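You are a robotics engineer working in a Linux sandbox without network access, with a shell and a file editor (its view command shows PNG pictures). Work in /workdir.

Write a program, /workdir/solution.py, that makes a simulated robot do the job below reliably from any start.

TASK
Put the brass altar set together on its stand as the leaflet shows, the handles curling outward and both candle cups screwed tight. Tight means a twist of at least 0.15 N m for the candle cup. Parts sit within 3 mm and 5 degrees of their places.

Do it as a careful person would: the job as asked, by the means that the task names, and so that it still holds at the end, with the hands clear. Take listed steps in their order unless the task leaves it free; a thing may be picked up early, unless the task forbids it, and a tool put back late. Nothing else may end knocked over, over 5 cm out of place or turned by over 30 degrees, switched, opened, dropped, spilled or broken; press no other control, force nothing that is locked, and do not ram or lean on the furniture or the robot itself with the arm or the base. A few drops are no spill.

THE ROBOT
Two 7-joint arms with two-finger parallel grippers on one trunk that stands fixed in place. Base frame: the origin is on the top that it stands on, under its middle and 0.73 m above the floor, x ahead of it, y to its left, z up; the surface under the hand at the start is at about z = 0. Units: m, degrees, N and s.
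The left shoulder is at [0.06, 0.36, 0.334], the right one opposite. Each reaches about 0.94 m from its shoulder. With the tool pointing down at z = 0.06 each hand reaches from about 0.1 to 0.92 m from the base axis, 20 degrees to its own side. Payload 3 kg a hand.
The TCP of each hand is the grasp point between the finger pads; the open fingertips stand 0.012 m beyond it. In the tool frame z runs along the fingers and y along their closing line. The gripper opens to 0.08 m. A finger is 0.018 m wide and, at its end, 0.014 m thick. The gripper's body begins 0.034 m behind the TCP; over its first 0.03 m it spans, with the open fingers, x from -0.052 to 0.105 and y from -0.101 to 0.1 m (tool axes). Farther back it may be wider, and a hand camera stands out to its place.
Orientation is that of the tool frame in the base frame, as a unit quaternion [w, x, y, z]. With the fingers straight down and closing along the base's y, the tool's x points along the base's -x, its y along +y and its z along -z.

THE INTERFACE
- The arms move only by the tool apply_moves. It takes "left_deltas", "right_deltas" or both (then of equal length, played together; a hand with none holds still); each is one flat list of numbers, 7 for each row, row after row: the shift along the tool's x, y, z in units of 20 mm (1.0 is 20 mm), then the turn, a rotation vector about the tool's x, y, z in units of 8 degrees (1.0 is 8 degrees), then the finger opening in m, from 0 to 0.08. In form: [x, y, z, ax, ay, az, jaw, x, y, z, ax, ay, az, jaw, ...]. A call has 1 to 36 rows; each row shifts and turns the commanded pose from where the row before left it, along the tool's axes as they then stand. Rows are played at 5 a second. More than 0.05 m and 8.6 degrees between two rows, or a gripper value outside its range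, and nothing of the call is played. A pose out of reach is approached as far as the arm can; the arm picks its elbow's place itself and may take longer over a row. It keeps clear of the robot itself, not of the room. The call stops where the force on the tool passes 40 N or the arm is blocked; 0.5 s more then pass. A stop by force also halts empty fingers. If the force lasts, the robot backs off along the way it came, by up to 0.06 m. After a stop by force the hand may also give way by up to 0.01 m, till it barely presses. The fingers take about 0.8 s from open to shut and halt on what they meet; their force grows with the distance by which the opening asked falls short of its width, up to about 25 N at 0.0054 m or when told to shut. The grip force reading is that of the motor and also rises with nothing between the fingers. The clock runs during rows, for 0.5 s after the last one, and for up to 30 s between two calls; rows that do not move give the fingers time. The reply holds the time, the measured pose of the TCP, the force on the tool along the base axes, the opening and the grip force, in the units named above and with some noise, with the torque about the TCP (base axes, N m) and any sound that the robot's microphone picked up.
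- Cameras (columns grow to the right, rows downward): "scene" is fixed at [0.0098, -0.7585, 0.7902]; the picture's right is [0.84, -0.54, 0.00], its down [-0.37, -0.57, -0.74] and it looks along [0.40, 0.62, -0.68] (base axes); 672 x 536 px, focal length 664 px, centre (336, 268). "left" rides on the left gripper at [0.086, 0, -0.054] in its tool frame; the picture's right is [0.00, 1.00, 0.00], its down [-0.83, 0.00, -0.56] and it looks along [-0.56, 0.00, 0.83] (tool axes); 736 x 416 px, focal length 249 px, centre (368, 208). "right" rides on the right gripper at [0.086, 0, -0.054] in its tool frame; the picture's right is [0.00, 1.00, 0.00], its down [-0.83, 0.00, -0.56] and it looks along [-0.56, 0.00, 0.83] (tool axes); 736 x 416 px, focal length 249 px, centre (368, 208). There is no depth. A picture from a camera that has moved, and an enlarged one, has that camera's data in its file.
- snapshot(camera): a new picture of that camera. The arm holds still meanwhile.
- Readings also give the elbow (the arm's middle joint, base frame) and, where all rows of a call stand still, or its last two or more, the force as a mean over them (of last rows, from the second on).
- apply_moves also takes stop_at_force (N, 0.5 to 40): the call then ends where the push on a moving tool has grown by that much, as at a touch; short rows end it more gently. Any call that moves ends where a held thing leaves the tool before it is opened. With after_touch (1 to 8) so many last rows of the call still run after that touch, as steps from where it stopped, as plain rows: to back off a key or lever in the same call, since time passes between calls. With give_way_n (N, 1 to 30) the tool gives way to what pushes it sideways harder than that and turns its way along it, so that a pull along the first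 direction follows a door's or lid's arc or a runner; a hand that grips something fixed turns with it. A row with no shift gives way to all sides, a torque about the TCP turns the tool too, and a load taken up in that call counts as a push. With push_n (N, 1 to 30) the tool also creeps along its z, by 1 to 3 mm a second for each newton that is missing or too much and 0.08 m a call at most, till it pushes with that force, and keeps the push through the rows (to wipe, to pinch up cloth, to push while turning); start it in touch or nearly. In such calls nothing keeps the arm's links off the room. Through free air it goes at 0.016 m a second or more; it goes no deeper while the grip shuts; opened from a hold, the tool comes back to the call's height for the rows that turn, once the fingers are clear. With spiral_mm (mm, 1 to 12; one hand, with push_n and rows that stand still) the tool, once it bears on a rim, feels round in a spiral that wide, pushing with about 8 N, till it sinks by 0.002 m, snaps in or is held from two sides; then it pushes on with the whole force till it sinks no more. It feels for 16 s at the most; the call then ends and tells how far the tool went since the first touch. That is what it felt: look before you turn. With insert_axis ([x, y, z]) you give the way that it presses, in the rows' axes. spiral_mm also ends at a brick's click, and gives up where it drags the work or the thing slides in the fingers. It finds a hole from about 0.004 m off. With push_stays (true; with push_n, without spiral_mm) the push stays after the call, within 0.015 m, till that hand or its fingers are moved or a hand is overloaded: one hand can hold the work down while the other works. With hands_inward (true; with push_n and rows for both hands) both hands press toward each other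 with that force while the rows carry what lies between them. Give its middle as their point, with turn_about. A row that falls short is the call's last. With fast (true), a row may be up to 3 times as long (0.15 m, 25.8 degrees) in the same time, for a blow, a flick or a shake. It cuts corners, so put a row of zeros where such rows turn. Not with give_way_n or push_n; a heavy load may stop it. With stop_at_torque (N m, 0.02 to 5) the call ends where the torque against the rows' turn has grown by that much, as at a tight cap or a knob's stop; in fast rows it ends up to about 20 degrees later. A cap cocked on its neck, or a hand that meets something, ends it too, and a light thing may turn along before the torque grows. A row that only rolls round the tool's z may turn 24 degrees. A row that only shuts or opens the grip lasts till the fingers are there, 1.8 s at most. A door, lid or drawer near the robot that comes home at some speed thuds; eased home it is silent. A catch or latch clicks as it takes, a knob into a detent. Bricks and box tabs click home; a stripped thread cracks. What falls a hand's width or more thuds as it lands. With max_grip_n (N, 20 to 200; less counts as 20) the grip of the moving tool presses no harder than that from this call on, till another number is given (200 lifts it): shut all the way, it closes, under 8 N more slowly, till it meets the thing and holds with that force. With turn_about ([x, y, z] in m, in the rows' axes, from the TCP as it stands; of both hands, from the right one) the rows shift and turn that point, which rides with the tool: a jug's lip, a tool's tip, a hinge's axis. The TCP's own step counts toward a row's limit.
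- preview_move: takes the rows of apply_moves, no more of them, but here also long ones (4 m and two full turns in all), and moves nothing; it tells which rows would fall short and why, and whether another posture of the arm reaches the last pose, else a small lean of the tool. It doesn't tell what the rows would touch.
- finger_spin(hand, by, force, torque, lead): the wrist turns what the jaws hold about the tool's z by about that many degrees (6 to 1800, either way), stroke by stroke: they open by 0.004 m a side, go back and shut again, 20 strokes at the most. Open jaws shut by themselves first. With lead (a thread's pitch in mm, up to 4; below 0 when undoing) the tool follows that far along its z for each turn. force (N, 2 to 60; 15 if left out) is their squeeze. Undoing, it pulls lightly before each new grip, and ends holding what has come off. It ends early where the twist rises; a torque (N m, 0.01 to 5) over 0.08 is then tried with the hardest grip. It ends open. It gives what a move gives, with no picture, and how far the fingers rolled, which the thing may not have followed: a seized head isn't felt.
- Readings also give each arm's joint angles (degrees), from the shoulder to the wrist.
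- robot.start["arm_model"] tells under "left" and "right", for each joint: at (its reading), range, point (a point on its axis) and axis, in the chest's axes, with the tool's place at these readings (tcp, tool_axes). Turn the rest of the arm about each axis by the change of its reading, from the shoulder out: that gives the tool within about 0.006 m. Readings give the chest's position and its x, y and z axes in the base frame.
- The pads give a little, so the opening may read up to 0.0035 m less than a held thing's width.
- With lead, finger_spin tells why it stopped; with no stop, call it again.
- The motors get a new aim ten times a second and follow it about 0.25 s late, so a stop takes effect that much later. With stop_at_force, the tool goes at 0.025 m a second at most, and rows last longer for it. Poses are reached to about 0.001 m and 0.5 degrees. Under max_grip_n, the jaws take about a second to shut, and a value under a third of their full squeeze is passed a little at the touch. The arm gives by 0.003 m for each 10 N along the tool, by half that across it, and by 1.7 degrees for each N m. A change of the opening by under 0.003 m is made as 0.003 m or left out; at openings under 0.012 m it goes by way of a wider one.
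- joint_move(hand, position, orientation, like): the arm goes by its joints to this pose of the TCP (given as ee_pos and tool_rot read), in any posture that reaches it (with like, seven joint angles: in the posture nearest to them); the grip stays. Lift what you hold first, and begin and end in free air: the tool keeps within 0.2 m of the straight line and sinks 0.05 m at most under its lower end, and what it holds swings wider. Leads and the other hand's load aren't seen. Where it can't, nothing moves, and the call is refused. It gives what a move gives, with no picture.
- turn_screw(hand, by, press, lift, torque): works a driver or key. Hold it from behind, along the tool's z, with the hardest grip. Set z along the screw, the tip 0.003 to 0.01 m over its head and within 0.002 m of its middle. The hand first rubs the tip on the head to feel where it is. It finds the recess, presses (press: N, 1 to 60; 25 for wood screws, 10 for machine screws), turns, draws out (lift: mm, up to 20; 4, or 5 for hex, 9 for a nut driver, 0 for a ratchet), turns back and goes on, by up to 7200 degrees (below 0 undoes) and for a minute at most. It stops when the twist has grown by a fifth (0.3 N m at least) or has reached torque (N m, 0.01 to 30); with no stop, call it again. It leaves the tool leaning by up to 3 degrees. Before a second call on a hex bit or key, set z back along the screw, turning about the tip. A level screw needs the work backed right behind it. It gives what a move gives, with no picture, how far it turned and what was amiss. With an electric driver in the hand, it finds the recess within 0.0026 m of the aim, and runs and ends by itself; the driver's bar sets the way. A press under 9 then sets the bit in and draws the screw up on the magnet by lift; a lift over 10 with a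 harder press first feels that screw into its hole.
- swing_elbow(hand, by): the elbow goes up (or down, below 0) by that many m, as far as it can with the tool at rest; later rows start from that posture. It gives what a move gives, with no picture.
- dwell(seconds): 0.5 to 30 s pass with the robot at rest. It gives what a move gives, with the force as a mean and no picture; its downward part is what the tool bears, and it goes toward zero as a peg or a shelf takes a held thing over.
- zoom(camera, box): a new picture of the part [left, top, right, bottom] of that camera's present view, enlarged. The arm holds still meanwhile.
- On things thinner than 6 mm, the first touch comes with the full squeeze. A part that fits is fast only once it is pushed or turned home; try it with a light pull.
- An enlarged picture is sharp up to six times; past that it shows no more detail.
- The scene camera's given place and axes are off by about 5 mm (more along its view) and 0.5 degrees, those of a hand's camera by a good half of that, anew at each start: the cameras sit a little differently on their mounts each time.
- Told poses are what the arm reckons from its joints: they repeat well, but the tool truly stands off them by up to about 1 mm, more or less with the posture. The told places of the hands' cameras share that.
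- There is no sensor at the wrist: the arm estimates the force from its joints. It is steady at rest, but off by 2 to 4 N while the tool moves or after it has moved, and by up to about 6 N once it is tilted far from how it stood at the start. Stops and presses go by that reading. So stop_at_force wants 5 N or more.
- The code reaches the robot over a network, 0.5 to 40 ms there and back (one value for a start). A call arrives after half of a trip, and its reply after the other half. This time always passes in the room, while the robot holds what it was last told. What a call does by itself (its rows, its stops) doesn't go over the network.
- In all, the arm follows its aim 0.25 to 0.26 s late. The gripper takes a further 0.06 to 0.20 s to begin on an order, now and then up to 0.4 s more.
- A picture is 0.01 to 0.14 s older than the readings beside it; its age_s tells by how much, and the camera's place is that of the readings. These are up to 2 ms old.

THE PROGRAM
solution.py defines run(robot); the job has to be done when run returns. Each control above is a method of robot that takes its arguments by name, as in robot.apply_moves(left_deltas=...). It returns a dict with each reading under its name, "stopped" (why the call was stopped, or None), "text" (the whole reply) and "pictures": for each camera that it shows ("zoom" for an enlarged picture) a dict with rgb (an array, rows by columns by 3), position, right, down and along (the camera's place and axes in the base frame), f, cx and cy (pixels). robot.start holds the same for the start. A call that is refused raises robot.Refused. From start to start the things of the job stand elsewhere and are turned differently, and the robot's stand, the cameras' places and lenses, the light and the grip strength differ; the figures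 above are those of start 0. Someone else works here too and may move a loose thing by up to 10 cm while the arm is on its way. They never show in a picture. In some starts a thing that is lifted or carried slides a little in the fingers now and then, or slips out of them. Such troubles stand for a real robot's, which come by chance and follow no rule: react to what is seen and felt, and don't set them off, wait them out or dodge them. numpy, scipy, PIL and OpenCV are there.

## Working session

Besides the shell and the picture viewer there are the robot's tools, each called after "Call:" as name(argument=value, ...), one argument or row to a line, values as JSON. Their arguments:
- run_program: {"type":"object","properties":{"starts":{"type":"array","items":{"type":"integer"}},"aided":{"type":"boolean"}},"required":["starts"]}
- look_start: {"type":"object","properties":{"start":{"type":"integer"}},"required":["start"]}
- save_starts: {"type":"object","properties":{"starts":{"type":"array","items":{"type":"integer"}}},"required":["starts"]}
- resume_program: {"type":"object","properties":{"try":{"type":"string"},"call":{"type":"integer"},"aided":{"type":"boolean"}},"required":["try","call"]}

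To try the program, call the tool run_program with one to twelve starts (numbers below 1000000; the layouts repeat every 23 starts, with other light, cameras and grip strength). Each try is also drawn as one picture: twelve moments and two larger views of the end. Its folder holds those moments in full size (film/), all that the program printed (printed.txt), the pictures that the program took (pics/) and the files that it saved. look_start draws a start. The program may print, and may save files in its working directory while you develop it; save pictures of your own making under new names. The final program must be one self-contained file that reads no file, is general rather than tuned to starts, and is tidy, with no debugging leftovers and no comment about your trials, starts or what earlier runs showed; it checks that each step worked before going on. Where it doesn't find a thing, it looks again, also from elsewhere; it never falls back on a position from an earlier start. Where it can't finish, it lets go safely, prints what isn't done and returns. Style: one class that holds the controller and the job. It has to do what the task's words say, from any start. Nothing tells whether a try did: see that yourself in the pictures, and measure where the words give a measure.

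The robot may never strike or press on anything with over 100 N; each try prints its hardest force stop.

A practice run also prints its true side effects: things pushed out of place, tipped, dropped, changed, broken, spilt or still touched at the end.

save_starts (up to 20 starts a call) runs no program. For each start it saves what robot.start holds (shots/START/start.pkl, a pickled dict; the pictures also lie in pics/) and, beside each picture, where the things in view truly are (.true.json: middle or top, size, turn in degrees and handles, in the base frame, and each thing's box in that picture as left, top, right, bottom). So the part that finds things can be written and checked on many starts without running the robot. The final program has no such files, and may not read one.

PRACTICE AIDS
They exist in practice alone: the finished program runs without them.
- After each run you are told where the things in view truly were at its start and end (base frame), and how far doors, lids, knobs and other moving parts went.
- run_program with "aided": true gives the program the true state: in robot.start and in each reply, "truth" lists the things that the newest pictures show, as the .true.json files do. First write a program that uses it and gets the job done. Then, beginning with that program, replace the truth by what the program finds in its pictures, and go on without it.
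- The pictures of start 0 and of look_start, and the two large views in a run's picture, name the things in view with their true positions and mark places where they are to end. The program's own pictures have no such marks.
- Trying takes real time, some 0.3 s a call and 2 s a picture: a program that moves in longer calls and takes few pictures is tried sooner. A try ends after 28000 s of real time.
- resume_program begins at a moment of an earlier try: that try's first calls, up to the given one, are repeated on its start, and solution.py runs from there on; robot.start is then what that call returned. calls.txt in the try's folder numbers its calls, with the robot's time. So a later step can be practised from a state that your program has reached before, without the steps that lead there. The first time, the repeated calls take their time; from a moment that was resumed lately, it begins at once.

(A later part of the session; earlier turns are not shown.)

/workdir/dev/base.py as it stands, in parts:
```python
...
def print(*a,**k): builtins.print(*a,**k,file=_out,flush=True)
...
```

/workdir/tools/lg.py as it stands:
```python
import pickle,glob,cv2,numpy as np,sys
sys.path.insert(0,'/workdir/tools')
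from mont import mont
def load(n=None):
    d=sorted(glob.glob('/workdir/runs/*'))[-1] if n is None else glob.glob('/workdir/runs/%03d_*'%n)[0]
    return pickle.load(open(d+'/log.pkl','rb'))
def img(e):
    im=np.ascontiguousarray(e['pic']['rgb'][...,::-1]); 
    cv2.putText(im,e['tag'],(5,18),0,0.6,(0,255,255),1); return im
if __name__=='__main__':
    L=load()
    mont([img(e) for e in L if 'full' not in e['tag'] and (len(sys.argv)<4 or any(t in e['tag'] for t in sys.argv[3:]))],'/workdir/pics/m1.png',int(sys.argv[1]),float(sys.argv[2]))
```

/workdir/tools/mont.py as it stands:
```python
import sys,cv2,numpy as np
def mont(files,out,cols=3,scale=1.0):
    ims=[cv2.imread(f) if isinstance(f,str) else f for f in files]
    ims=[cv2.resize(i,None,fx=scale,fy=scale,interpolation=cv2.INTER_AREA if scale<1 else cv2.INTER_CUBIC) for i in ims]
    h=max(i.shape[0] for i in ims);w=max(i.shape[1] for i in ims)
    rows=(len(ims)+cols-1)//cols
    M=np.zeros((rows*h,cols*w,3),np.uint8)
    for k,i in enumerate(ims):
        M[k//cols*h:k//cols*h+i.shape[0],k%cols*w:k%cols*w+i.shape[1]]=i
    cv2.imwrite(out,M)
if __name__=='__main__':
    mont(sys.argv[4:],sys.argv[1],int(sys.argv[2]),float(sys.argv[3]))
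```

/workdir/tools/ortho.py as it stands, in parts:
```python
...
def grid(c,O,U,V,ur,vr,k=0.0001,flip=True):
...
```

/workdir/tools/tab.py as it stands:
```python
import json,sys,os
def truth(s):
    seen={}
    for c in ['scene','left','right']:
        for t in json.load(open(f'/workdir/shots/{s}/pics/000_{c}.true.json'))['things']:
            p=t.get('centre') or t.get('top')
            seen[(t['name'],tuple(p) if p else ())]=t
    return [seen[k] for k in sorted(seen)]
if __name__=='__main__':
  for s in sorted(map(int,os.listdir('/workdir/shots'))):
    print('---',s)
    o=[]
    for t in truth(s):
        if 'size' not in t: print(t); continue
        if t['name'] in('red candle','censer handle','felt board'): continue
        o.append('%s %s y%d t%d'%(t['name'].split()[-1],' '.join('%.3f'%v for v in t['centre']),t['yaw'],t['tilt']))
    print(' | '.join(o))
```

View /workdir/pics/m1.png

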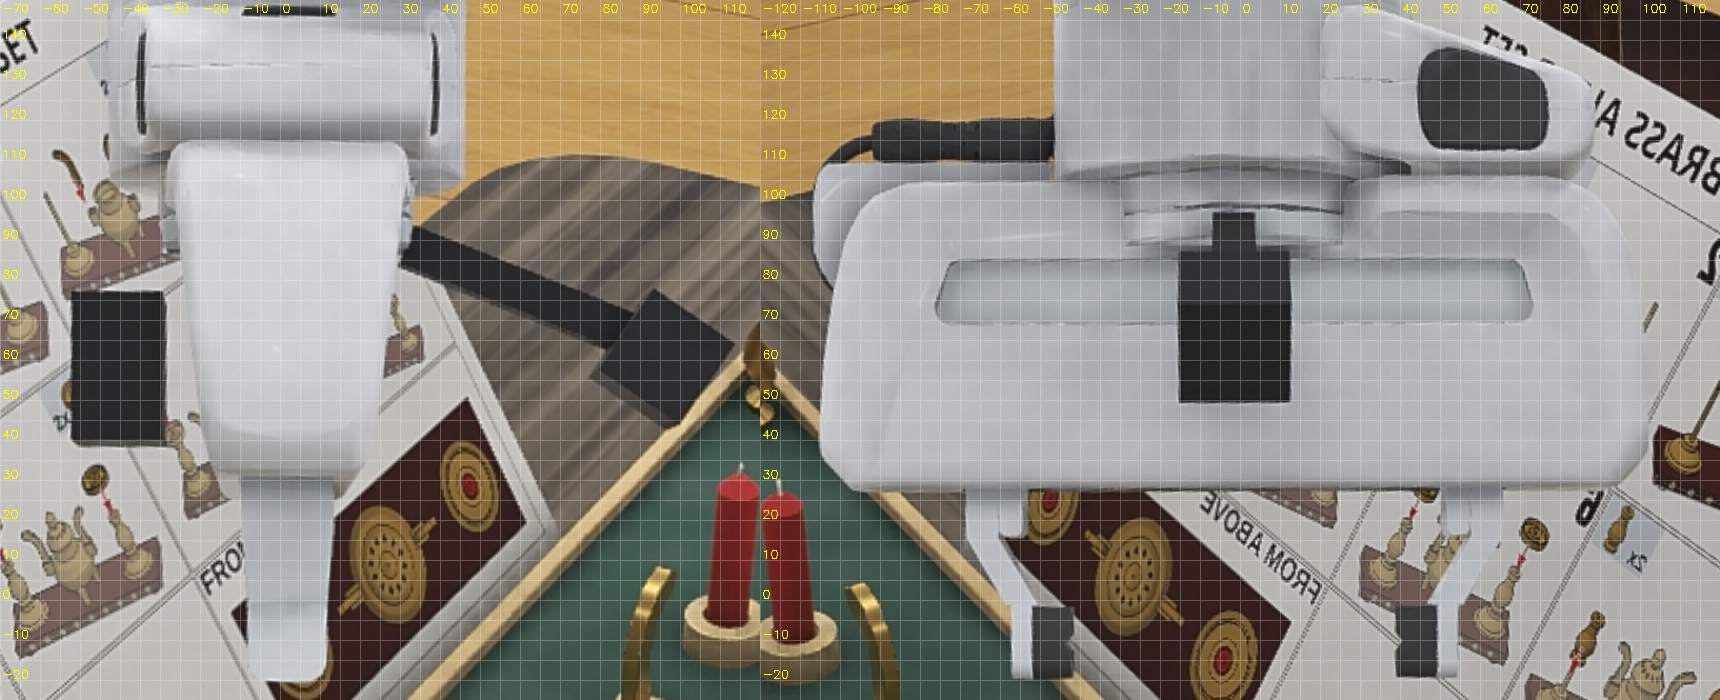

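```bash
cd /workdir; cat >> tools/ortho.py <<'E'
def hs(ims,f='/workdir/pics/m1.png'):
    h=max(i.shape[0] for i in ims)
    cv2.imwrite(f,np.hstack([np.pad(i,((0,h-i.shape[0]),(0,0),(0,0))) for i in ims]))
E
python3 - <<'E'
import sys; sys.path.insert(0,'/workdir/tools')
from ortho import *
from lg import load
L={e['tag']:e for e in load(5)}
hs([grid(L['censer_side']['pic'],[0.47,0.395,0.012],[-1,0,0],[0,0,1],(-50,50),(-12,112),k=0.00016),
grid(L['censer_top']['pic'],[0.47,0.395,0.09],[0,-1,0],[1,0,0],(-62,62),(-50,50),k=0.00016),
grid(L['holes']['pic'],[0.335,-0.005,0.035],[0,-1,0],[1,0,0],(-40,40),(-60,60),k=0.00016)])
E
```

```text
(no output)
```

View /workdir/pics/m1.png

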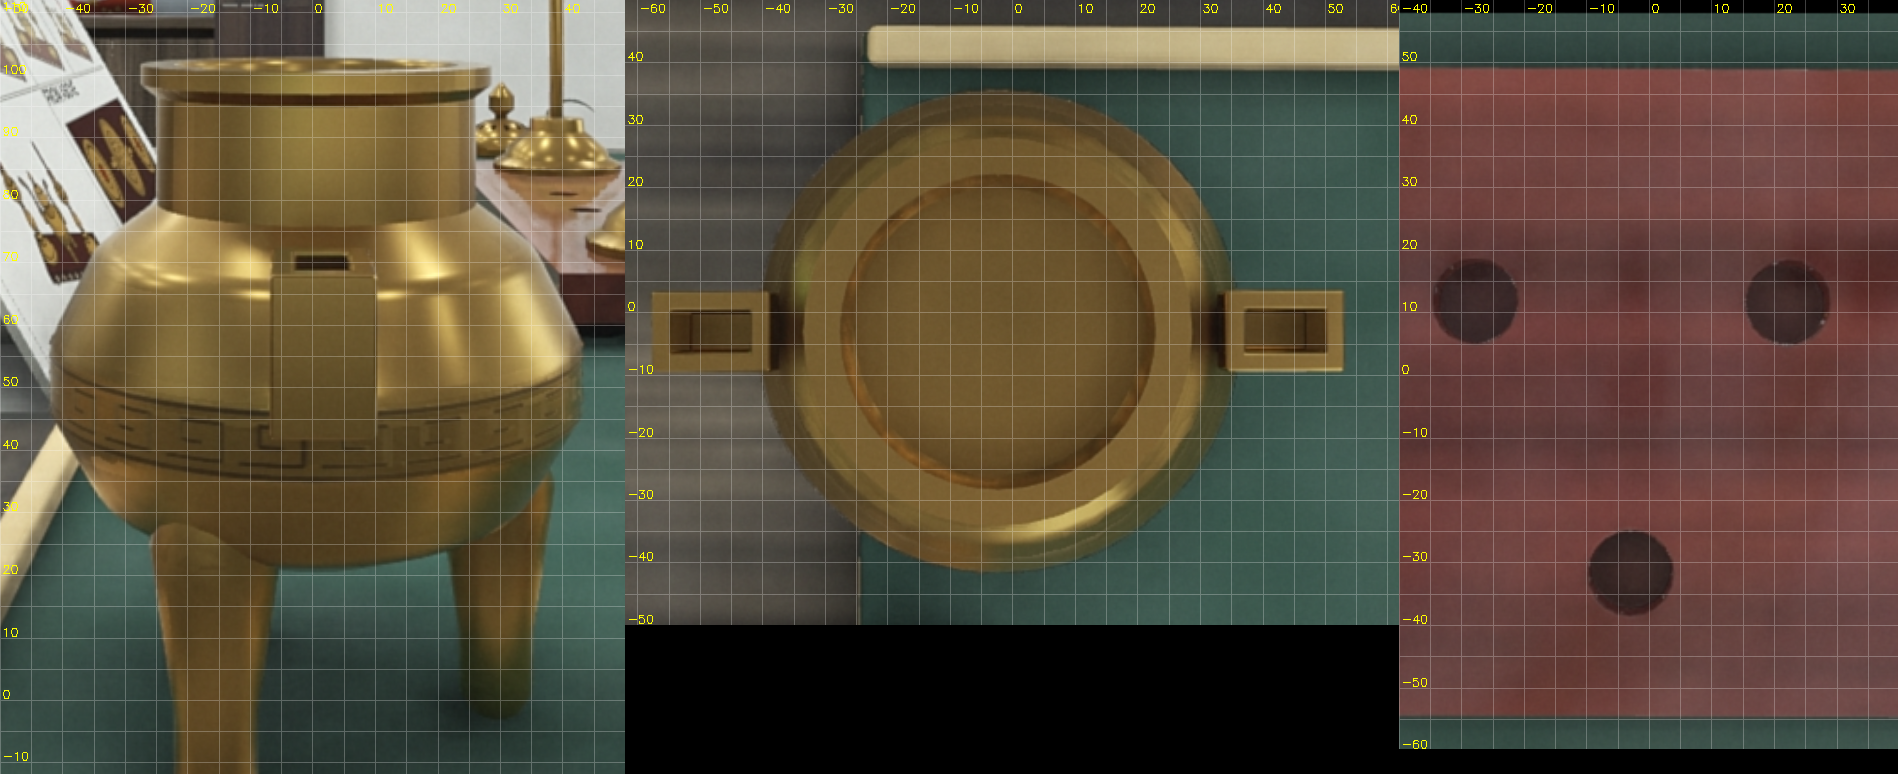

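```bash
cd /workdir
python3 - <<'E'
import sys; sys.path.insert(0,'/workdir/tools')
from lg import load
import pickle,numpy as np
from scipy.spatial.transform import Rotation as Rot
d=pickle.load(open('shots/2/start.pkl','rb'))
def fk(h,q):
    m=d['arm_model'][h]; R=np.eye(3);t=np.zeros(3)
    for i in range(7):
        a=np.array(m['axis'][i]);a/=np.linalg.norm(a);p=np.array(m['point'][i])
        Ri=Rot.from_rotvec(a*np.radians(q[i]-m['at'][i])).as_matrix()
        t=t+R@(p-Ri@p);R=R@Ri
    return R@m['tcp']+t+d['chest position'],R@np.array(m['tool_axes']).T
seen=set()
for e in load(5):
    h=e['cam'];q=e['read'][h+'_joint angles']
    if tuple(q) in seen: continue
    seen.add(tuple(q))
    p,R=fk(h,q);P,Q=e['pose'][h]
    c=e['pic']; C=np.c_[c['right'],c['down'],c['along']]
    print(e['tag'],((p-P)*1e3).round(1),np.degrees(Rot.from_matrix(R.T@Q).magnitude()).round(2),'mount',(Q.T@(c['position']-P)*1e3).round(2),np.degrees(Rot.from_matrix(Q.T@C@np.c_[[0,1,0],[-0.8265,0,-0.563],[-0.563,0,0.8265]].T).as_rotvec()).round(2))
E
```

```text
censer_side [-0.   0.1  0.3] 0.04 mount [ 86.41  -0.63 -54.59] [0.14 0.02 0.08]
censer_ob [ 0.2 -0.3  0.1] 0.17 mount [ 87.35  -0.32 -54.91] [0.24 0.02 0.21]
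censer_top [-0.5  0.6 -0.3] 0.1 mount [ 87.04   0.73 -53.59] [-0.08  0.07  0.12]
censer_front [ 0.6 -0.5  0.3] 0.08 mount [ 86.51   0.55 -54.46] [0.15 0.1  0.04]
stem_side [-0.   0.1  0.2] 0.09 mount [ 86.79   0.98 -55.01] [0.1  0.13 0.16]
cup_top [ 0.7 -0.3  0.4] 0.12 mount [ 86.97   0.75 -53.74] [0.04 0.09 0.11]
pan_top [0.4 0.3 0. ] 0.16 mount [ 87.07   0.91 -53.41] [ 0.02 -0.04  0.05]
rod_side [-0.2  0.   0.2] 0.05 mount [ 86.01  -1.11 -54.85] [ 0.12  0.05 -0.  ]
holes [ 0.3 -0.1  0.2] 0.06 mount [ 87.06   0.85 -53.77] [-0.05  0.13  0.09]
lid_side [ 0.1  0.2 -0.1] 0.1 mount [ 86.89  -0.77 -55.8 ] [0.12 0.12 0.11]
lid_top [-0.1 -0.2  0.2] 0.08 mount [ 86.02  -1.51 -55.27] [-0.12  0.14  0.11]
pan_side [-0.6  0.1 -0.2] 0.21 mount [ 86.94  -0.72 -55.52] [-0.07  0.07  0.12]
pan_ob [-0.1  0.4  0.1] 0.09 mount [ 86.9   -1.02 -54.76] [-0.03  0.05  0.19]
cup_a [ 0.3 -0.3  0.8] 0.13 mount [ 86.17  -1.35 -54.92] [0.05 0.1  0.15]
cup_b [ 0.1 -0.  -0.2] 0.11 mount [ 85.65   1.47 -54.68] [ 0.09 -0.02  0.1 ]
handle_side [-0.2 -0.2  0.3] 0.1 mount [ 84.65  -0.34 -53.91] [0.19 0.01 0.12]
```

```bash
cd /workdir; python3 - <<'E'
import sys; sys.path.insert(0,'/workdir/tools')
from lg import load
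import pickle,numpy as np
from scipy.spatial.transform import Rotation as Rot
for H in('left','right'):
  A=[];b=[];seen=set()
  for e in load(5):
    h=e['cam'];q=e['read'][h+'_joint angles']
    if tuple(q) in seen or h!=H: continue
    seen.add(tuple(q))
    P,Q=e['pose'][h]
    c=e['pic']; C=np.c_[c['right'],c['down'],c['along']]
    A.append(np.c_[Q,np.eye(3)]);b.append((c['position']-P)*1e3)
    print(e['tag'],P,((c['position']-P-Q@[0.086,0,-0.054])*1e3).round(2))
  A=np.vstack(A);b=np.concatenate(b);x=np.linalg.lstsq(A,b,rcond=None)[0];print(x.round(2),(A@x-b).reshape(-1,3).round(2))
from tab import truth
for s in range(10):
    d=pickle.load(open(f'shots/{s}/start.pkl','rb'))
    print(s,[((d['pictures'][h]['position']-d[h+'_ee_pos'])*1e3-[-86,0,54]).round(1) for h in('left','right')])
E
```

```text
censer_side [0.4719 0.5196 0.1578] [-0.63  0.72  0.05]
censer_ob [0.4338 0.4559 0.176 ] [-1.05  1.18  0.51]
censer_top [0.5104 0.3951 0.2312] [-1.09  0.73  0.25]
censer_front [0.3971 0.395  0.2484] [-0.67  0.55  0.16]
stem_side [0.3974 0.3948 0.2492] [-1.17  0.98  0.52]
cup_top [0.4283 0.4116 0.1047] [-0.96  0.76  0.31]
pan_top [0.2905 0.285  0.0877] [-1.22  0.92  0.13]
rod_side [0.3341 0.207  0.1354] [-1.1   0.72  0.47]
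holes [ 0.3759 -0.0053  0.1911] [-1.01  0.85  0.41]
[ 8.607e+01 -1.000e-02 -5.387e+01 -9.300e-01  8.400e-01  4.200e-01] [[-0.3   0.06  0.24]
 [ 0.1  -0.31 -0.23]
 [ 0.04  0.1   0.1 ]
 [-0.26  0.28  0.11]
 [ 0.25 -0.15 -0.24]
 [-0.1   0.07  0.04]
 [ 0.16 -0.09  0.22]
 [ 0.17  0.05 -0.18]
 [-0.05 -0.02 -0.05]]
lid_side [ 0.3238 -0.4825  0.0865] [ 0.77 -1.96  0.41]
lid_top [ 0.3638 -0.4087  0.1161] [ 0.71 -1.51  1.05]
pan_side [ 0.4074 -0.4706  0.0742] [ 0.71 -1.75  0.38]
pan_ob [ 0.3942 -0.4239  0.1042] [ 0.37 -1.4   0.58]
cup_a [ 0.3665 -0.275   0.2384] [ 0.57 -1.32  0.8 ]
cup_b [ 0.4132 -0.2331  0.0985] [ 0.93 -1.13  0.77]
handle_side [ 0.3734 -0.1371  0.2468] [ 0.45 -1.13  0.68]
[ 8.621e+01  2.000e-02 -5.438e+01  7.000e-01 -1.350e+00  4.300e-01] [[-0.09  0.19  0.08]
 [ 0.04  0.18 -0.19]
 [-0.03 -0.01  0.16]
 [ 0.18 -0.18  0.18]
 [-0.12 -0.24 -0.09]
 [ 0.03 -0.01 -0.06]
 [-0.02  0.07 -0.08]]
0 [array([-0.5, -1.3,  0.2]), array([0.6, 1.1, 0.7])]
1 [array([-1.4,  0.2,  0.3]), array([ 1. , -0.8,  1. ])]
2 [array([-1.2,  0.8,  0.4]), array([ 0.5, -1.3,  1. ])]
3 [array([ 0. , -1.2,  0.1]), array([0.1, 1.3, 0.7])]
4 [array([0.8, 0. , 0.2]), array([-1.4,  0.1,  0.6])]
5 [array([0.6, 0.3, 0.5]), array([-1.3,  0.3,  0.6])]
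6 [array([-0.2, -1.1,  0.3]), array([0.3, 1.3, 1.1])]
7 [array([-1.4,  0.3,  0.4]), array([ 1.1, -0.3,  0.6])]
8 [array([-1.6, -0.2,  0.4]), array([ 1.2, -0.2,  0.9])]
9 [array([ 0.7, -0.3,  0.6]), array([-1.2,  1.1,  0.6])]
```

```bash
cd /workdir
mkdir -p src; cat > src/10_head.py <<'E'
"""Assembles the brass altar set on its stand with two arms and their hand cameras."""
import cv2
import numpy as np
from scipy import ndimage
from scipy.spatial.transform import Rotation

X, Y, Z = np.eye(3)
HANDS = ("left", "right")
OPEN = 0.08


# ---------------------------------------------------------------- geometry
# A pose is a 4 x 4 matrix. Lengths are in m and angles in degrees.

def unit(v):
    v = np.asarray(v, float)
    return v / np.linalg.norm(v, axis=-1, keepdims=True)


def turn(axis, degrees):
    """The pose that turns about an axis through the origin."""
    pose = np.eye(4)
    pose[:3, :3] = Rotation.from_rotvec(unit(axis) * np.radians(degrees)).as_matrix()
    return pose


def shift(x, y=None, z=None):
    pose = np.eye(4)
    pose[:3, 3] = x if y is None else (x, y, z)
    return pose


def nudge(step):
    """The pose of a small step: a shift, then a rotation vector in radians."""
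    pose = shift(step[:3])
    pose[:3, :3] = Rotation.from_rotvec(step[3:6]).as_matrix()
    return pose


def inverse(pose):
    return np.linalg.inv(pose)


def carry(pose, points):
    """Points moved by one pose, or by each of a stack of poses."""
    return points @ np.swapaxes(pose[..., :3, :3], -1, -2) + pose[..., None, :3, 3]


def apart(a, b):
    """The distance and the angle between two poses."""
    cosine = (np.trace(a[:3, :3].T @ b[:3, :3]) - 1) / 2
    return np.linalg.norm(a[:3, 3] - b[:3, 3]), np.degrees(np.arccos(np.clip(cosine, -1, 1)))


def lean(pose):
    """The angle between a pose's z and the vertical."""
    return np.degrees(np.arccos(np.clip(pose[2, 2], -1, 1)))


def heading(v):
    return np.degrees(np.arctan2(v[1], v[0]))


DOWN = turn(Y, 180)
MOUNT = np.array([[0, -0.8262, -0.5634, 0.086], [1, 0, 0, 0], [0, -0.5634, 0.8262, -0.054], [0, 0, 0, 1]])
MOUNT[:3, :3] = Rotation.from_matrix(MOUNT[:3, :3]).as_matrix()


def hand_balls(opening):
    """Balls (x, y, z, radius) that fill the hand, in the tool frame; the fingers' come first."""
    balls = []
    for side in (-1, 1):
        inner = opening / 2
        balls += [(x, side * (inner + y), z, 0.004) for x in (-0.0055, 0.0055) for y in (0.004, 0.0105)
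                  for z in (-0.002, 0.0085)]
        balls += [(x, side * (inner + y), z, 0.007) for x in (-0.004, 0.004)
                  for y, z in ((0.013, -0.012), (0.018, -0.021), (0.019, -0.031))]
    balls += [(x, y, -0.042, 0.007) for x in (-0.013, 0.013) for y in np.linspace(-0.094, 0.094, 15)]
    balls += [(0, y, -0.058, 0.023) for y in np.linspace(-0.081, 0.081, 9)]
    balls += [(0, y, -0.088, 0.031) for y in np.linspace(-0.075, 0.075, 6)]
    balls += [(-0.047, y, z, 0.007) for y in (-0.015, 0, 0.015) for z in (-0.051, -0.078)]
    balls += [(-0.04, 0, -0.064, 0.017), (0.094, 0, -0.066, 0.018), (0.065, 0, -0.08, 0.01), (0.045, 0, -0.088, 0.01)]
    balls += [(0.096, y, -0.053, 0.005) for y in (-0.009, 0.009)]
    balls += [(0, 0, -0.14, 0.052), (0, 0.058, -0.13, 0.036), (0, -0.085, -0.112, 0.024), (0, 0, -0.19, 0.055),
              (0, 0, -0.23, 0.055)]
    return np.array(balls)


FINGER_BALLS = 28
E
cat > src/30_arm.py <<'E'


class Unfinished(Exception):
    """A step did not work."""


class AltarSet:
    """The controller of the two arms and the job that they do."""

    def __init__(self, robot):
        self.robot = robot
        self.state = robot.start
        self.jaw = {hand: OPEN for hand in HANDS}
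        self.bias = {hand: np.zeros(3) for hand in HANDS}
        self.mount = {hand: MOUNT.copy() for hand in HANDS}
        self.load = {hand: None for hand in HANDS}
        self.rng = np.random.default_rng(0)
        self.room = []
        self.things = []
        self.arms = {}
        for hand in HANDS:
            model = robot.start["arm_model"][hand]
            chest = np.array(robot.start["chest position"])
            tool = shift(chest + model["tcp"])
            tool[:3, :3] = Rotation.from_matrix(np.transpose(model["tool_axes"])).as_matrix()
            self.arms[hand] = dict(at=np.array(model["at"]), limits=np.array(model["range"]).T, tool=tool,
                                   points=chest + model["point"], axes=unit(model["axis"]))

    # ------------------------------------------------------------ kinematics

    def forward(self, hand, joints):
        """Tool poses, joint points and joint axes for a stack of postures."""
        arm = self.arms[hand]
        angles = np.radians(np.atleast_2d(joints) - arm["at"])
        pose = np.tile(np.eye(4), (len(angles), 1, 1))
        link = pose.copy()
        points, axes = np.zeros((2, len(angles), 7, 3))
        for i, (point, axis) in enumerate(zip(arm["points"], arm["axes"])):
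            points[:, i] = pose[:, :3, :3] @ point + pose[:, :3, 3]
            axes[:, i] = pose[:, :3, :3] @ axis
            cross = np.cross(np.eye(3), axis)
            angle = angles[:, i, None, None]
            link[:, :3, :3] = np.eye(3) + np.sin(angle) * cross + (1 - np.cos(angle)) * (cross @ cross)
            link[:, :3, 3] = point - link[:, :3, :3] @ point
            pose = pose @ link
        return pose @ arm["tool"], points, axes

    def solve(self, hand, goals, joints, relax=0.0, rounds=30):
        """Postures near the given ones that reach the goals, and which of them do."""
        low, high = self.arms[hand]["limits"]
        joints = np.array(joints, float)
        for i in range(rounds + 1):
            tool, points, axes = self.forward(hand, joints)
            spin = Rotation.from_matrix(goals[:, :3, :3] @ np.swapaxes(tool[:, :3, :3], 1, 2)).as_rotvec()
            error = np.c_[goals[:, :3, 3] - tool[:, :3, 3], 0.3 * spin]
            if i == rounds:
                return joints, np.linalg.norm(error, axis=1) < 5e-4
            across = np.concatenate([np.cross(axes, tool[:, None, :3, 3] - points), 0.3 * axes], 2)
            jacobian = np.swapaxes(across, 1, 2)
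            wish = np.zeros_like(joints)
            if relax and i < rounds - 6:
                wish = np.clip(low + 30 - joints, 0, 30) - np.clip(joints - high + 30, 0, 30)
                wish[:, [2, 4]] -= joints[:, [2, 4]] * (0.25, 0.1)
                wish = np.radians(relax * wish)
            rest = error - (jacobian @ wish[..., None])[..., 0]
            step = wish + (across @ np.linalg.solve(jacobian @ across + 2e-4 * np.eye(6), rest[..., None]))[..., 0]
            step /= np.maximum(1, np.abs(step).max(1, keepdims=True) / 0.45)
            joints = np.clip(joints + np.degrees(step), low + 2, high - 2)

    def strain(self, hand, joints):
        """How awkward postures are: near a limit, folded, stretched or with the elbow far to the side."""
        low, high = self.arms[hand]["limits"]
        room = np.minimum(joints - low, high - joints)
        cost = (np.clip(1 - room / 25, 0, 1) ** 2).sum(-1) * 3 + np.clip((45 - joints[..., 3]) / 20, 0, 5) ** 2
        cost += (joints[..., 2] / 100) ** 2 + (joints[..., 4] / 150) ** 2
        return np.where(room.min(-1) < 5, np.inf, cost)

    def postures(self, hand, goals):
        """Several postures for each goal, with the number of the goal that each belongs to."""
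        arm = self.arms[hand]
        low, high = arm["limits"]
        offset = goals[:, :3, 3] - 0.2 * goals[:, :3, 2] - arm["points"][0]
        bearing = np.degrees(np.arctan2(offset[:, 1], offset[:, 0])) * arm["axes"][0, 2]
        seeds = np.array([(0, 0, 0, 135, 0, 45, 0), (45, 10, -45, 135, 60, 60, 0), (-45, 10, 45, 135, -60, 60, 0),
                          (45, 10, -45, 135, -60, 60, 0), (-45, 10, 45, 135, 60, 60, 0)], float)
        index = np.repeat(np.arange(len(goals)), len(seeds))
        joints = np.tile(seeds, (len(goals), 1))
        joints[:, 0] += bearing[index]
        for _ in range(2):
            tool, _, axes = self.forward(hand, joints)
            rest = np.swapaxes(tool[:, :3, :3], 1, 2) @ goals[index, :3, :3]
            roll = np.degrees(np.arctan2(rest[:, 1, 0] - rest[:, 0, 1], rest[:, 0, 0] + rest[:, 1, 1]))
            start = (low[6] + high[6]) / 2 - 180
            joints[:, 6] = (joints[:, 6] + roll * np.sign((axes[:, 6] * tool[:, :3, 2]).sum(1)) - start) % 360 + start
            joints, reached = self.solve(hand, goals[index], joints, relax=0.5, rounds=16)
        keep = reached & np.isfinite(self.strain(hand, joints))
        return index[keep], joints[keep]

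    # ------------------------------------------------------------ clearance

    def arm_balls(self, hand, joints):
        """Centres and radii of balls that fill the arm from the shoulder to the wrist, and the tool poses."""
        tool, points, axes = self.forward(hand, joints)
        shoulder, upper, elbow, wrist = (points[:, i] for i in (1, 2, 3, 5))
        forearm = axes[:, 4] * ((wrist - elbow) * axes[:, 4]).sum(1, keepdims=True)
        balls = [(shoulder + t * (upper - shoulder), 0.07) for t in (0, 0.3, 0.6, 0.85)]
        balls += [(elbow + s * axes[:, 3], 0.065) for s in (-0.055, 0.055)]
        balls += [(wrist - t * forearm, 0.062) for t in (0.8, 0.6)]
        balls += [(wrist - 0.35 * forearm + s * axes[:, 5], 0.045) for s in (-0.06, 0.06)]
        balls += [(wrist + s * axes[:, 5], 0.058) for s in (-0.065, 0, 0.065)]
        return np.stack([b[0] for b in balls], 1), np.array([b[1] for b in balls]), tool

    def gaps(self, centres, radii, without=()):
        """The least gap between each set of balls and the room with the things in it."""
        gap = (centres[..., 2] - radii).min(-1)
        flat = centres.reshape(-1, 3)
        low, high = flat.min(0) - 0.14, flat.max(0) + 0.14
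        solids = self.room + [(thing["pose"] @ shift(middle), half, is_round)
                              for thing in self.things if thing["pose"] is not None and not thing["held"]
                              and not any(thing is other for other in without)
                              for middle, half, is_round in BULK[thing["kind"]]]
        for pose, half, is_round in solids:
            reach = np.abs(pose[:3, :3]) @ half
            if (pose[:3, 3] - reach > high).any() or (pose[:3, 3] + reach < low).any():
                continue
            local = np.abs((centres - pose[:3, 3]) @ pose[:3, :3])
            x, y, z = local[..., 0], local[..., 1], local[..., 2] - half[2]
            x, y = (np.hypot(x, y) - half[0], -1.0) if is_round else (x - half[0], y - half[1])
            outside = np.sqrt(np.maximum(x, 0) ** 2 + np.maximum(y, 0) ** 2 + np.maximum(z, 0) ** 2)
            inside = np.minimum(np.maximum(np.maximum(x, y), z), 0)
            gap = np.minimum(gap, (outside + inside - radii).min(-1))
        return gap

    def link_gaps(self, hand, joints):
        """The least gap between the arm and the room, the other arm and the arm's own column."""
        centres, radii, tool = self.arm_balls(hand, joints)
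        gap = self.gaps(centres[:, 2:], radii[2:])
        own = hand_balls(OPEN)
        own = own[(own[:, 3] > 0.015) | (np.arange(len(own)) % 7 == 0)]
        ends = np.concatenate([centres[:, 8:], carry(tool, own[:, :3])], 1)
        end_radii = np.r_[radii[8:], own[:, 3]]
        column = ends - centres[:, :1]
        column[..., 2] = np.maximum(column[..., 2], 0)
        gap = np.minimum(gap, (np.linalg.norm(column, axis=-1) - end_radii).min(1) - 0.07)
        upper = np.linalg.norm(ends[:, 5:, None] - centres[:, None, 1:4], axis=-1).min(2) - end_radii[5:] - 0.065
        gap = np.minimum(gap, upper.min(1))
        other = HANDS[hand == "left"]
        theirs, their_radii, their_tool = self.arm_balls(other, self.joints(other))
        theirs = np.r_[theirs[0], carry(their_tool[0], np.array([(0, 0, -0.05), (0, 0, -0.17)])),
                       theirs[0, :1] - 0.15 * Z, theirs[0, :1] - 0.28 * Z]
        their_radii = np.r_[their_radii, 0.125, 0.1, 0.08, 0.11]
        mine = np.concatenate([centres[:, 4:8], ends], 1)
        between = np.linalg.norm(mine[:, :, None] - theirs, axis=-1) - their_radii - np.r_[radii[4:8], end_radii][:, None]
        return np.minimum(gap, between.min((1, 2)))

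    def free_gaps(self, hand, joints):
        """The least gap of the whole arm, the hand and what it holds."""
        balls = hand_balls(self.jaw[hand])
        if self.load[hand] is not None:
            held = self.load[hand]
            body = BALLS[held["kind"]]
            balls = np.r_[balls, np.c_[carry(held["grip"], body[:, :3]), body[:, 3]]]
        tool = self.forward(hand, joints)[0]
        return np.minimum(self.gaps(carry(tool, balls[:, :3]), balls[:, 3]), self.link_gaps(hand, joints))

    # ------------------------------------------------------------ moving

    def call(self, control, **arguments):
        reply = getattr(self.robot, control)(**arguments)
        if "left_ee_pos" in reply:
            self.state = reply
        return reply

    def joints(self, hand):
        return np.array(self.state[hand + "_joint angles"])

    def width(self, hand):
        return self.state[hand + "_grip_width"]

    def force(self, hand):
        return np.array(self.state[hand + "_force"])

    def tool(self, hand):
        """The tool's pose, in the frame in which the hand's camera tells its place."""
        pose = shift(self.state[hand + "_ee_pos"] + self.bias[hand])
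        pose[:3, :3] = Rotation.from_quat(np.roll(self.state[hand + "_tool_rot"], -1)).as_matrix()
        return pose

    def play(self, hand, rows, **options):
        """Plays rows of (shift, rotation vector in radians) in the tool's axes; tells why they stopped."""
        for first in range(0, len(rows), 36):
            flat = [float(v) for row in rows[first:first + 36]
                    for v in (*(row[:3] / 0.02), *(np.degrees(row[3:]) / 8), self.jaw[hand])]
            stopped = self.call("apply_moves", **{hand + "_deltas": flat}, **options)["stopped"]
            if stopped:
                return stopped
        return None

    def slide(self, hand, goal, stride=0.02, start=None, rest=0, **options):
        """Moves the tool along a straight line."""
        move = inverse(self.tool(hand) if start is None else start) @ goal
        spin = Rotation.from_matrix(move[:3, :3]).as_rotvec()
        count = int(max(np.linalg.norm(move[:3, 3]) / stride, np.linalg.norm(spin) / 0.11)) + 1
        rows = [np.r_[Rotation.from_rotvec(-spin * i / count).apply(move[:3, 3]), spin] / count for i in range(count)]
        return self.play(hand, rows + [np.zeros(6)] * rest, **options)

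    def set_jaw(self, hand, opening, **options):
        self.jaw[hand] = float(np.clip(opening, 0, OPEN))
        self.play(hand, [np.zeros(6)], **options)
        return self.width(hand)

    def route(self, hand, goal):
        """Postures that lead from the present one to the goal with nothing in the way, or None."""
        start = self.joints(hand)
        ends = self.free_gaps(hand, np.array([start, goal]))

        def clear(*stations):
            path = np.concatenate([np.linspace(a, b, int(np.abs(b - a).max() / 2.5) + 2)
                                   for a, b in zip(stations, stations[1:])])
            need = np.full(len(path), 0.025)
            for end, gap in zip((start, goal), ends):
                need = np.minimum(need, min(gap, 0.025) - 0.003 + 0.0012 * np.abs(path - end).max(1))
            return all((self.free_gaps(hand, path[i::4]) >= need[i::4]).all() for i in range(min(4, len(path))))

        if clear(start, goal):
            return [goal]
        low, high = self.arms[hand]["limits"]
        pair = np.array([start, goal])
        for rise in (0.05, 0.1, 0.17, 0.25):
            above, reached = self.solve(hand, shift(0, 0, rise) @ self.forward(hand, pair)[0], pair, relax=0.2)
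            for stations in ([above[0]], [above[1]], list(above)):
                if reached.all() and clear(start, *stations, goal):
                    return stations + [goal]
        for attempt in range(120):
            via = np.where(self.rng.random(7) < 0.5, pair.mean(0), pair[self.rng.integers(2)])
            via = np.clip(via + self.rng.normal(0, 10 + attempt / 4, 7) - (0, 15, 0, 15, 0, 0, 0), low + 8, high - 8)
            if self.free_gaps(hand, via)[0] > 0.03 and clear(start, via, goal):
                return [via, goal]
        return None

    def travel(self, hand, goal):
        """Takes the arm to a posture through free air; tells whether it got there."""
        stations = self.route(hand, goal)
        if stations is None:
            return False
        for station in stations:
            start = self.joints(hand)
            count = int((np.abs(station - start) / (35, 30, 35, 30, 45, 45, 90)).max()) + 1
            for joints in np.linspace(start, station, count + 1)[1:]:
                pose = self.forward(hand, joints)[0][0]
                try:
                    reply = self.call("joint_move", hand=hand, position=(pose[:3, 3] - self.bias[hand]).tolist(),
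                                      orientation=np.roll(Rotation.from_matrix(pose[:3, :3]).as_quat(), 1).tolist(),
                                      like=joints.tolist())
                except self.robot.Refused as refusal:
                    self.note("travel refused:", refusal)
                    return False
                if reply["stopped"]:
                    self.note("travel stopped:", reply["stopped"])
                    return False
        return True

    def reach(self, hand, goals, costs=None, margin=0.02):
        """Goes to the easiest of some tool poses in free air; gives its number or None."""
        goals = np.array(goals)
        index, joints = self.postures(hand, goals)
        if not len(index):
            return None
        cost = self.strain(hand, joints) + np.abs(joints - self.joints(hand)).sum(1) / 300
        cost += 0 if costs is None else np.asarray(costs)[index]
        cost[self.free_gaps(hand, joints) < margin] = np.inf
        for i in np.argsort(cost)[:4]:
            if np.isfinite(cost[i]) and self.travel(hand, joints[i]):
                return index[i]
        return None
E
cat > src/20_shapes.py <<'E'
BULK = {}
BALLS = {}
E
cat > dev/common.py <<'E'

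import pickle, time, builtins
_out=open('out.txt','w')
def P(*a,**k): builtins.print(*a,**k,file=_out,flush=True)
np.set_printoptions(precision=4,suppress=True,linewidth=200)
def dirn(az,el):
    a,e=np.radians([az,el]); return np.array([np.cos(a)*np.cos(e),np.sin(a)*np.cos(e),-np.sin(e)])
class Dev(AltarSet):
    def __init__(s,robot):
        s.log=[]; s.tag=''; s.truth=robot.start.get('truth'); s.t0=time.time()
        super().__init__(robot)
    def note(s,*a): P('[%.0f %.0f]'%(s.state['time'],time.time()-s.t0),*a)
    def call(s,control,**k):
        r=super().call(control,**k)
        if r.get('pictures'):
            for c,p in r['pictures'].items():
                s.log.append(dict(pic=p,cam=k.get('camera'),tag=s.tag,truth=r.get('truth'),read={a:v for a,v in s.state.items() if a not in('pictures','truth','text')}))
        return r
    def show(s,h,tag=''):
        r=s.state; T=s.tool(h)
        s.note(tag,h,T[:3,3],'z',T[:3,2].round(3),'F',r[h+'_force'],'T',r[h+'_torque'],'w',r[h+'_grip_width'],'g',r[h+'_grasp_force'],'q',s.joints(h).round(0),r['stopped'] or '')
    def true(s,name,side=0):
        c=[t for t in s.truth if name in t['name']]
        c.sort(key=lambda t:-side*t['centre'][1]); return c[0]
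    def zoomat(s,h,Pt,size,tag=''):
        s.tag=tag
        d=carry(inverse(s.tool(h)@MOUNT),np.array([Pt]))[0]
        u=368+248.8*d[0]/d[2]; v=208+248.8*d[1]/d[2]; hh=min(248.8*size/d[2]/2,208); w=hh*736/416
        u=np.clip(u,w,736-w); v=np.clip(v,hh,416-hh)
        return s.call('zoom',camera=h,box=[int(u-w),int(v-hh),int(u+w),int(v+hh)])['pictures']['zoom']
    def snap(s,h,tag=''):
        s.tag=tag; return s.call('snapshot',camera=h)['pictures'][h]
    def aimed(s,Pt,az,el,dist,roll=0):
        d=dirn(az,el); r=dirn(az+90,0); C=shift(np.array(Pt)-d*dist); C[:3,:3]=np.c_[r,np.cross(d,r),d]
        return C@turn(Z,roll)@inverse(MOUNT)
    def true_room(s):
        st=np.array(s.true('rosewood')['centre'])*[1,1,0]
        box=lambda c,h:(shift(np.array(c,float)),np.array(h,float),False)
        s.room=[box(st+[0.04,0,0.006],[.16,.43,.008]),box(st+[0.195,0,0.014],[.005,.43,.014]),box(st+[0,0,.02],[.052,.165,.016]),
                box(st+[0,0.89,0],[.5,.3,.1]),box(st+[0.2,0.94,0],[.2,.3,.3]),box([-0.03,0,0.5],[.06,.06,.6]),
                (shift(st+[0.305,0.005,0.125])@turn(Y,33),np.array([.008,.235,.17]),False),box(st+[.35,0.005,0.08],[.05,.235,.08])]
        for y in(-.125,.125): s.room+=[box(st+[0,y,.1],[.005,.005,.058]),box(st+[0,y,.045],[.03,.03,.018])]
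        for t in s.truth:
            if any(k in t['name'] for k in('cand','cens','pan')):
                r=max(t['size'][:2] if t['tilt']<20 else t['size'])/2
                s.room.append((shift(np.array(t['centre'])),np.array([r,r,t['size'][2]/2 if t['tilt']<20 else t['centre'][2]]),True))
def run(robot):
    b=Dev(robot)
    try: job(b)
    finally: pickle.dump(b.log,open('log.pkl','wb'))
E
cat > build.sh <<'E'
#!/bin/bash
cd /workdir
if [ -n "$1" ]; then cat $(ls src/*.py | grep -v 99_) dev/common.py "$@" > solution.py; else cat src/*.py > solution.py; fi
python3 -m py_compile solution.py
E
chmod +x build.sh
cat > dev/e3.py <<'E'
def job(b):
    b.true_room()
    for h,sg in(('left',1),('right',-1)):
        t=time.time()
        i=b.reach(h,[shift(0.36,sg*0.42,0.38)@DOWN]); b.show(h,'park %s %.1f'%(i,time.time()-t))
    h='left'
    goal=shift(0.42,0.2,0.25)@turn(Z,40)@DOWN@turn(Y,20)
    idx,q=b.postures(h,goal[None]); P(q.round(0),b.strain(h,q))
    for like in (q[0],b.solve(h,goal[None],q[:1]+[30,0,-30,0,0,0,0])[0][0]):
        b.travel(h,like); P('want',like.round(1)); b.show(h); P(apart(goal,b.tool(h)))
    b.reach(h,[shift(0.42,0.3,0.2)@DOWN])
    for k in range(4):
        b.call('dwell',seconds=0.5); c=b.zoomat(h,[0.4,0.3,0],0.1,'x_full'); P(b.state['left_ee_pos'],b.state['left_tool_rot'],c['position'],c['along'],c['right'])
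    for d in ([.0003,0,0],[.0003,0,0],[.0003,0,0],[-.0005,0,0],[0,.0005,0],[0,.001,0],[0,-.002,0],[0.01,0,0],[-0.01,0,0],[0,0,0.03],[0,0,0.03],[0,0,-0.06]):
        p0=c['position']
        b.play(h,[np.r_[d,0,0,0]]); c=b.zoomat(h,[0.4,0.3,0],0.1,'x_full'); p1=c['position']
        b.call('dwell',seconds=1); c=b.zoomat(h,[0.4,0.3,0],0.1,'x_full')
        P(np.array(d)*1e3*[-1,1,-1],((p1-p0)*1e3).round(1),((c['position']-p0)*1e3).round(1),c['along'],c['right'],b.force(h))
    S=np.array(b.true('stem',1)['centre'])
    def look(h,Pt,azs,el,dist,size,tag):
        i=b.reach(h,[b.aimed(Pt,az,el,dist) for az in azs],margin=0.012); b.show(h,tag+' %s'%i)
        if i is not None: b.zoomat(h,Pt,size,tag)
    look(h,S,range(0,360,20),8,0.17,0.08,'stem_side')
    look(h,S,range(0,360,20),60,0.17,0.07,'stem_ob')
    Hd=np.array(b.true('handle',1)['centre'])
    look(h,Hd,[0,180,10,170],25,0.2,0.085,'handle_a')
    look(h,Hd,[-90,-80,-70],35,0.2,0.085,'handle_b')
    look(h,Hd,[-90,0,180],88,0.2,0.06,'handle_c')
    Cn=np.array(b.true('red candle',1)['centre'])
    look(h,Cn,[-90,-80,-70,-100],12,0.17,0.095,'candle')
E
./build.sh dev/e3.py
```

```text
(no output)
```

Call:
run_program(
  starts=[9],
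  aided=true,
)

```text
start 9: the program crashed; ended at 41 s after 61 calls; force stops 0; side effects: none; picture: runs/006_start9/film.png
truly, at the start (base frame, m): brass censer middle [0.473, 0.27, 0.064], turned -90.0 degrees; censer handle middle [0.45, 0.077, 0.049], turned 90.0 degrees; censer handle middle [0.45, -0.087, 0.049], turned -90.0 degrees; censer lid middle [0.353, -0.391, 0.04], turned -97.0 degrees; candlestick stem middle [0.33, 0.215, 0.045], turned -90.0 degrees; drip pan middle [0.279, 0.289, 0.021], turned -35.0 degrees; red candle middle [0.45, 0.155, 0.05], turned -90.0 degrees; candlestick stem middle [0.357, -0.298, 0.045], turned -30.0 degrees; drip pan middle [0.476, -0.231, 0.021], turned 171.0 degrees; red candle middle [0.45, -0.165, 0.05], turned -90.0 degrees; candle cup middle [0.419, 0.386, 0.026], turned 58.0 degrees; candle cup middle [0.44, -0.384, 0.026], turned -124.0 degrees; altar set leaflet middle [0.64, -0.005, 0.133], turned -90.0 degrees; rosewood stand middle [0.335, -0.005, 0.085], turned -90.0 degrees; felt board middle [0.375, -0.005, 0.014], turned -90.0 degrees
truly, at the end (base frame, m): brass censer middle [0.473, 0.27, 0.064], turned -90.0 degrees; censer handle middle [0.45, 0.077, 0.049], turned 90.0 degrees; censer handle middle [0.45, -0.087, 0.049], turned -90.0 degrees; censer lid middle [0.353, -0.391, 0.04], turned -97.0 degrees; candlestick stem middle [0.33, 0.215, 0.045], turned -90.0 degrees; drip pan middle [0.279, 0.289, 0.021], turned -35.0 degrees; red candle middle [0.45, 0.155, 0.05], turned -90.0 degrees; candlestick stem middle [0.357, -0.298, 0.045], turned -30.0 degrees; drip pan middle [0.476, -0.231, 0.021], turned 171.0 degrees; red candle middle [0.45, -0.165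, 0.05], turned -90.0 degrees; candle cup middle [0.419, 0.386, 0.026], turned 58.0 degrees; candle cup middle [0.44, -0.384, 0.026], turned -124.0 degrees; rosewood stand middle [0.335, -0.005, 0.085], turned -90.0 degrees; felt board middle [0.375, -0.005, 0.014], turned -90.0 degrees; altar set leaflet middle [0.64, -0.005, 0.133], turned -90.0 degrees; kumquat middle [0.31, 0.68, 0.105], turned -93.0 degrees
truly, parts that move: herb spinner crank turns from 0 (shut) to 360 (open) degrees: -0 at the start, -0 to -0 on the way, -0 at the end
Traceback (most recent call last):
  File "solution.py", line 415, in run
    try: job(b)
         ~~~^^^
  File "solution.py", line 432, in job
    b.play(h,[np.r_[d,0,0,0]]); c=b.zoomat(h,[0.4,0.3,0],0.1,'x_full'); p1=c['position']
    ~~~~~~^^^^^^^^^^^^^^^^^^^^
  File "solution.py", line 285, in play
    stopped = self.call("apply_moves", **{hand + "_deltas": flat}, **options)["stopped"]
              ~~~~~~~~~^^^^^^^^^^^^^^^^^^^^^^^^^^^^^^^^^^^^^^^^^^^^^^^^^^^^^^
  File "solution.py", line 380, in call
    r=super().call(control,**k)
  File "solution.py", line 260, in call
    reply = getattr(self.robot, control)(**arguments)
Refused: row 1 steps farther than a row can; nothing moved
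```

```bash
cd /workdir; R=$(ls -d runs/* | tail -1); cut -c1-210 $R/out.txt; tail -5 $R/printed.txt
```

```text
[3 2] park 0 2.4 left [0.3599 0.4198 0.3801] z [-0.002  0.004 -1.   ] F [1.2, -0.3, -2.7] T [0.09, 0.15, -0.06] w 0.0802 g 0.0 q [ -2. -47.  -8. 152.  -6.  75.  -5.] 
[6 4] park 0 1.8 right [ 0.3598 -0.4199  0.3794] z [-0.002 -0.    -1.   ] F [1.4, -0.8, 0.4] T [0.16, 0.15, -0.07] w 0.0802 g 0.1 q [-11. -47.  -0. 152.  -0.  74. -11.] 
[[ 18. -14.  -1. 146.  19.  61.  46.]
 [ 33. -14. -15. 146.  15.  60.  49.]
 [  6. -14.  11. 146.  22.  62.  44.]
 [ 36. -15. -18. 146.  15.  59.  50.]
 [  4. -14.  13. 146.  22.  62.  43.]] [0.0163 0.0342 0.035  0.0416 0.039 ]
want [ 18.1 -13.9  -0.7 145.8  19.1  60.6  46.1]
[9 6]  left [0.4203 0.1998 0.2501] z [-0.263 -0.216 -0.94 ] F [-1.5, 2.1, -2.0] T [-0.32, 0.12, -0.07] w 0.0802 g 0.1 q [ 17. -14.   0. 146.  19.  61.  46.] 
(np.float64(0.00037416573867741224), np.float64(0.30921918901434664))
want [ 46.1 -15.9 -28.4 146.2  11.3  58.7  52.5]
[10 7]  left [0.4197 0.2001 0.2503] z [-0.263 -0.217 -0.94 ] F [0.0, 2.1, -2.2] T [-0.08, 0.18, -0.12] w 0.0802 g 0.0 q [ 44. -16. -26. 146.  12.  59.  52.] 
(np.float64(0.00043588989435405757), np.float64(0.16128710535275284))
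[0.4199, 0.2998, 0.2001] [-0.002, 0.0, 1.0, 0.0] [0.3348 0.2999 0.2546] [ 0.5603 -0.0004 -0.8283] [0.0009 1.     0.    ]
[0.42, 0.2998, 0.2002] [-0.002, 0.0, 1.0, 0.0] [0.3348 0.2999 0.2547] [ 0.5603 -0.0005 -0.8283] [0.0008 1.     0.    ]
[0.4199, 0.2998, 0.2001] [-0.002, 0.0, 1.0, 0.0] [0.3348 0.2999 0.2547] [ 0.5603 -0.0004 -0.8283] [0.0008 1.     0.    ]
[0.42, 0.2998, 0.2001] [-0.002, 0.0, 1.0, 0.0] [0.3348 0.2999 0.2547] [ 0.5603 -0.0005 -0.8283] [0.0009 1.     0.    ]
[-0.3  0.  -0. ] [0. 0. 0.] [0. 0. 0.] [ 0.5603 -0.0005 -0.8283] [0.0008 1.     0.    ] [ 0.4 -0.1 -1.1]
[-0.3  0.  -0. ] [0. 0. 0.] [0. 0. 0.] [ 0.5603 -0.0005 -0.8283] [0.0008 1.     0.    ] [ 0.3 -0.1 -1. ]
[-0.3  0.  -0. ] [-0.7  0.2 -0.2] [-0.7  0.1 -0.2] [ 0.5602 -0.0004 -0.8283] [0.0009 1.     0.0001] [ 0.7 -0.1 -1.5]
[ 0.5  0.  -0. ] [0. 0. 0.] [0. 0. 0.] [ 0.5602 -0.0004 -0.8283] [0.0009 1.     0.0001] [ 0.8 -0.1 -1.5]
[-0.   0.5 -0. ] [0. 0. 0.] [0. 0. 0.] [ 0.5602 -0.0004 -0.8283] [0.0009 1.     0.0001] [ 0.7 -0.1 -1.4]
[-0.  1. -0.] [0.3 1.5 0.2] [0.3 1.4 0.2] [ 0.5602 -0.0002 -0.8283] [0.0008 1.     0.0002] [ 0.7 -1.2 -2.1]
[-0. -2. -0.] [ 0.4 -2.4 -0.1] [ 0.4 -2.4 -0.1] [ 0.5603 -0.0003 -0.8283] [0.0011 1.     0.0003] [-1.3  0.8 -0.8]
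[-10.   0.  -0.] [-10.1   0.8  -0.4] [-10.1   0.5  -0.3] [ 0.5606 -0.0002 -0.8281] [0.0003 1.     0.0001] [0.  0.2 0.1]
[10.  0. -0.] [9.9 0.1 0.2] [9.8 0.2 0.1] [ 0.5606 -0.0004 -0.8281] [0.0008 1.     0.0002] [-0.9  0.1 -1. ]
[ -0.   0. -30.] [  0.4  -0.1 -30.4] [  0.3  -0.1 -30.1] [ 0.5604 -0.     -0.8283] [0.0005 1.     0.0003] [-1.5 -1.2 -0.9]
[ -0.   0. -30.] [ -0.5   0.1 -30. ] [ -0.6   0.2 -29.9] [ 0.5603  0.     -0.8283] [0.0005 1.     0.0003] [-1.   0.5 -1.5]
           ~~~~~~~~~~~~^^
Refused: row 1 steps farther than a row can; nothing moved
```

```bash
cd /workdir; python3 - <<'E'
s=open('dev/e3.py').read()
a=s.index("    goal=shift(0.42,0.2,0.25)"); e=s.index("    S=np.array")
s=s[:a]+'''    b.reach(h,[shift(0.42,0.3,0.2)@DOWN])
    rng=np.random.default_rng(1)
    for k in range(8):
        goal=shift(rng.normal(0,0.004,3))@shift(0.42,0.3,0.2)@DOWN; o=[]
        for it in range(6):
            m=inverse(b.tool(h))@goal; g=1 if it==0 else 0.7
            b.play(h,[g*np.r_[m[:3,3],Rotation.from_matrix(m[:3,:3]).as_rotvec()*(it<2)]])
            m=inverse(b.tool(h))@goal; o.append('%.2f/%.1f'%(np.hypot(*m[:2,3])*1e3,apart(m,np.eye(4))[1]))
        o.append('desc')
        for it in range(4):
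            m=inverse(b.tool(h))@shift(0,0,-0.004*(it+1))@goal
            b.play(h,[np.r_[m[:3,3]*[.5,.5,1],0,0,0]]); m=inverse(b.tool(h))@goal; o.append('%.1f,%.1f'%tuple(m[:2,3]*1e3))
        P(*o)
'''+s[e:]
open('dev/e3.py','w').write(s)
E
./build.sh dev/e3.py
```

```text
(no output)
```

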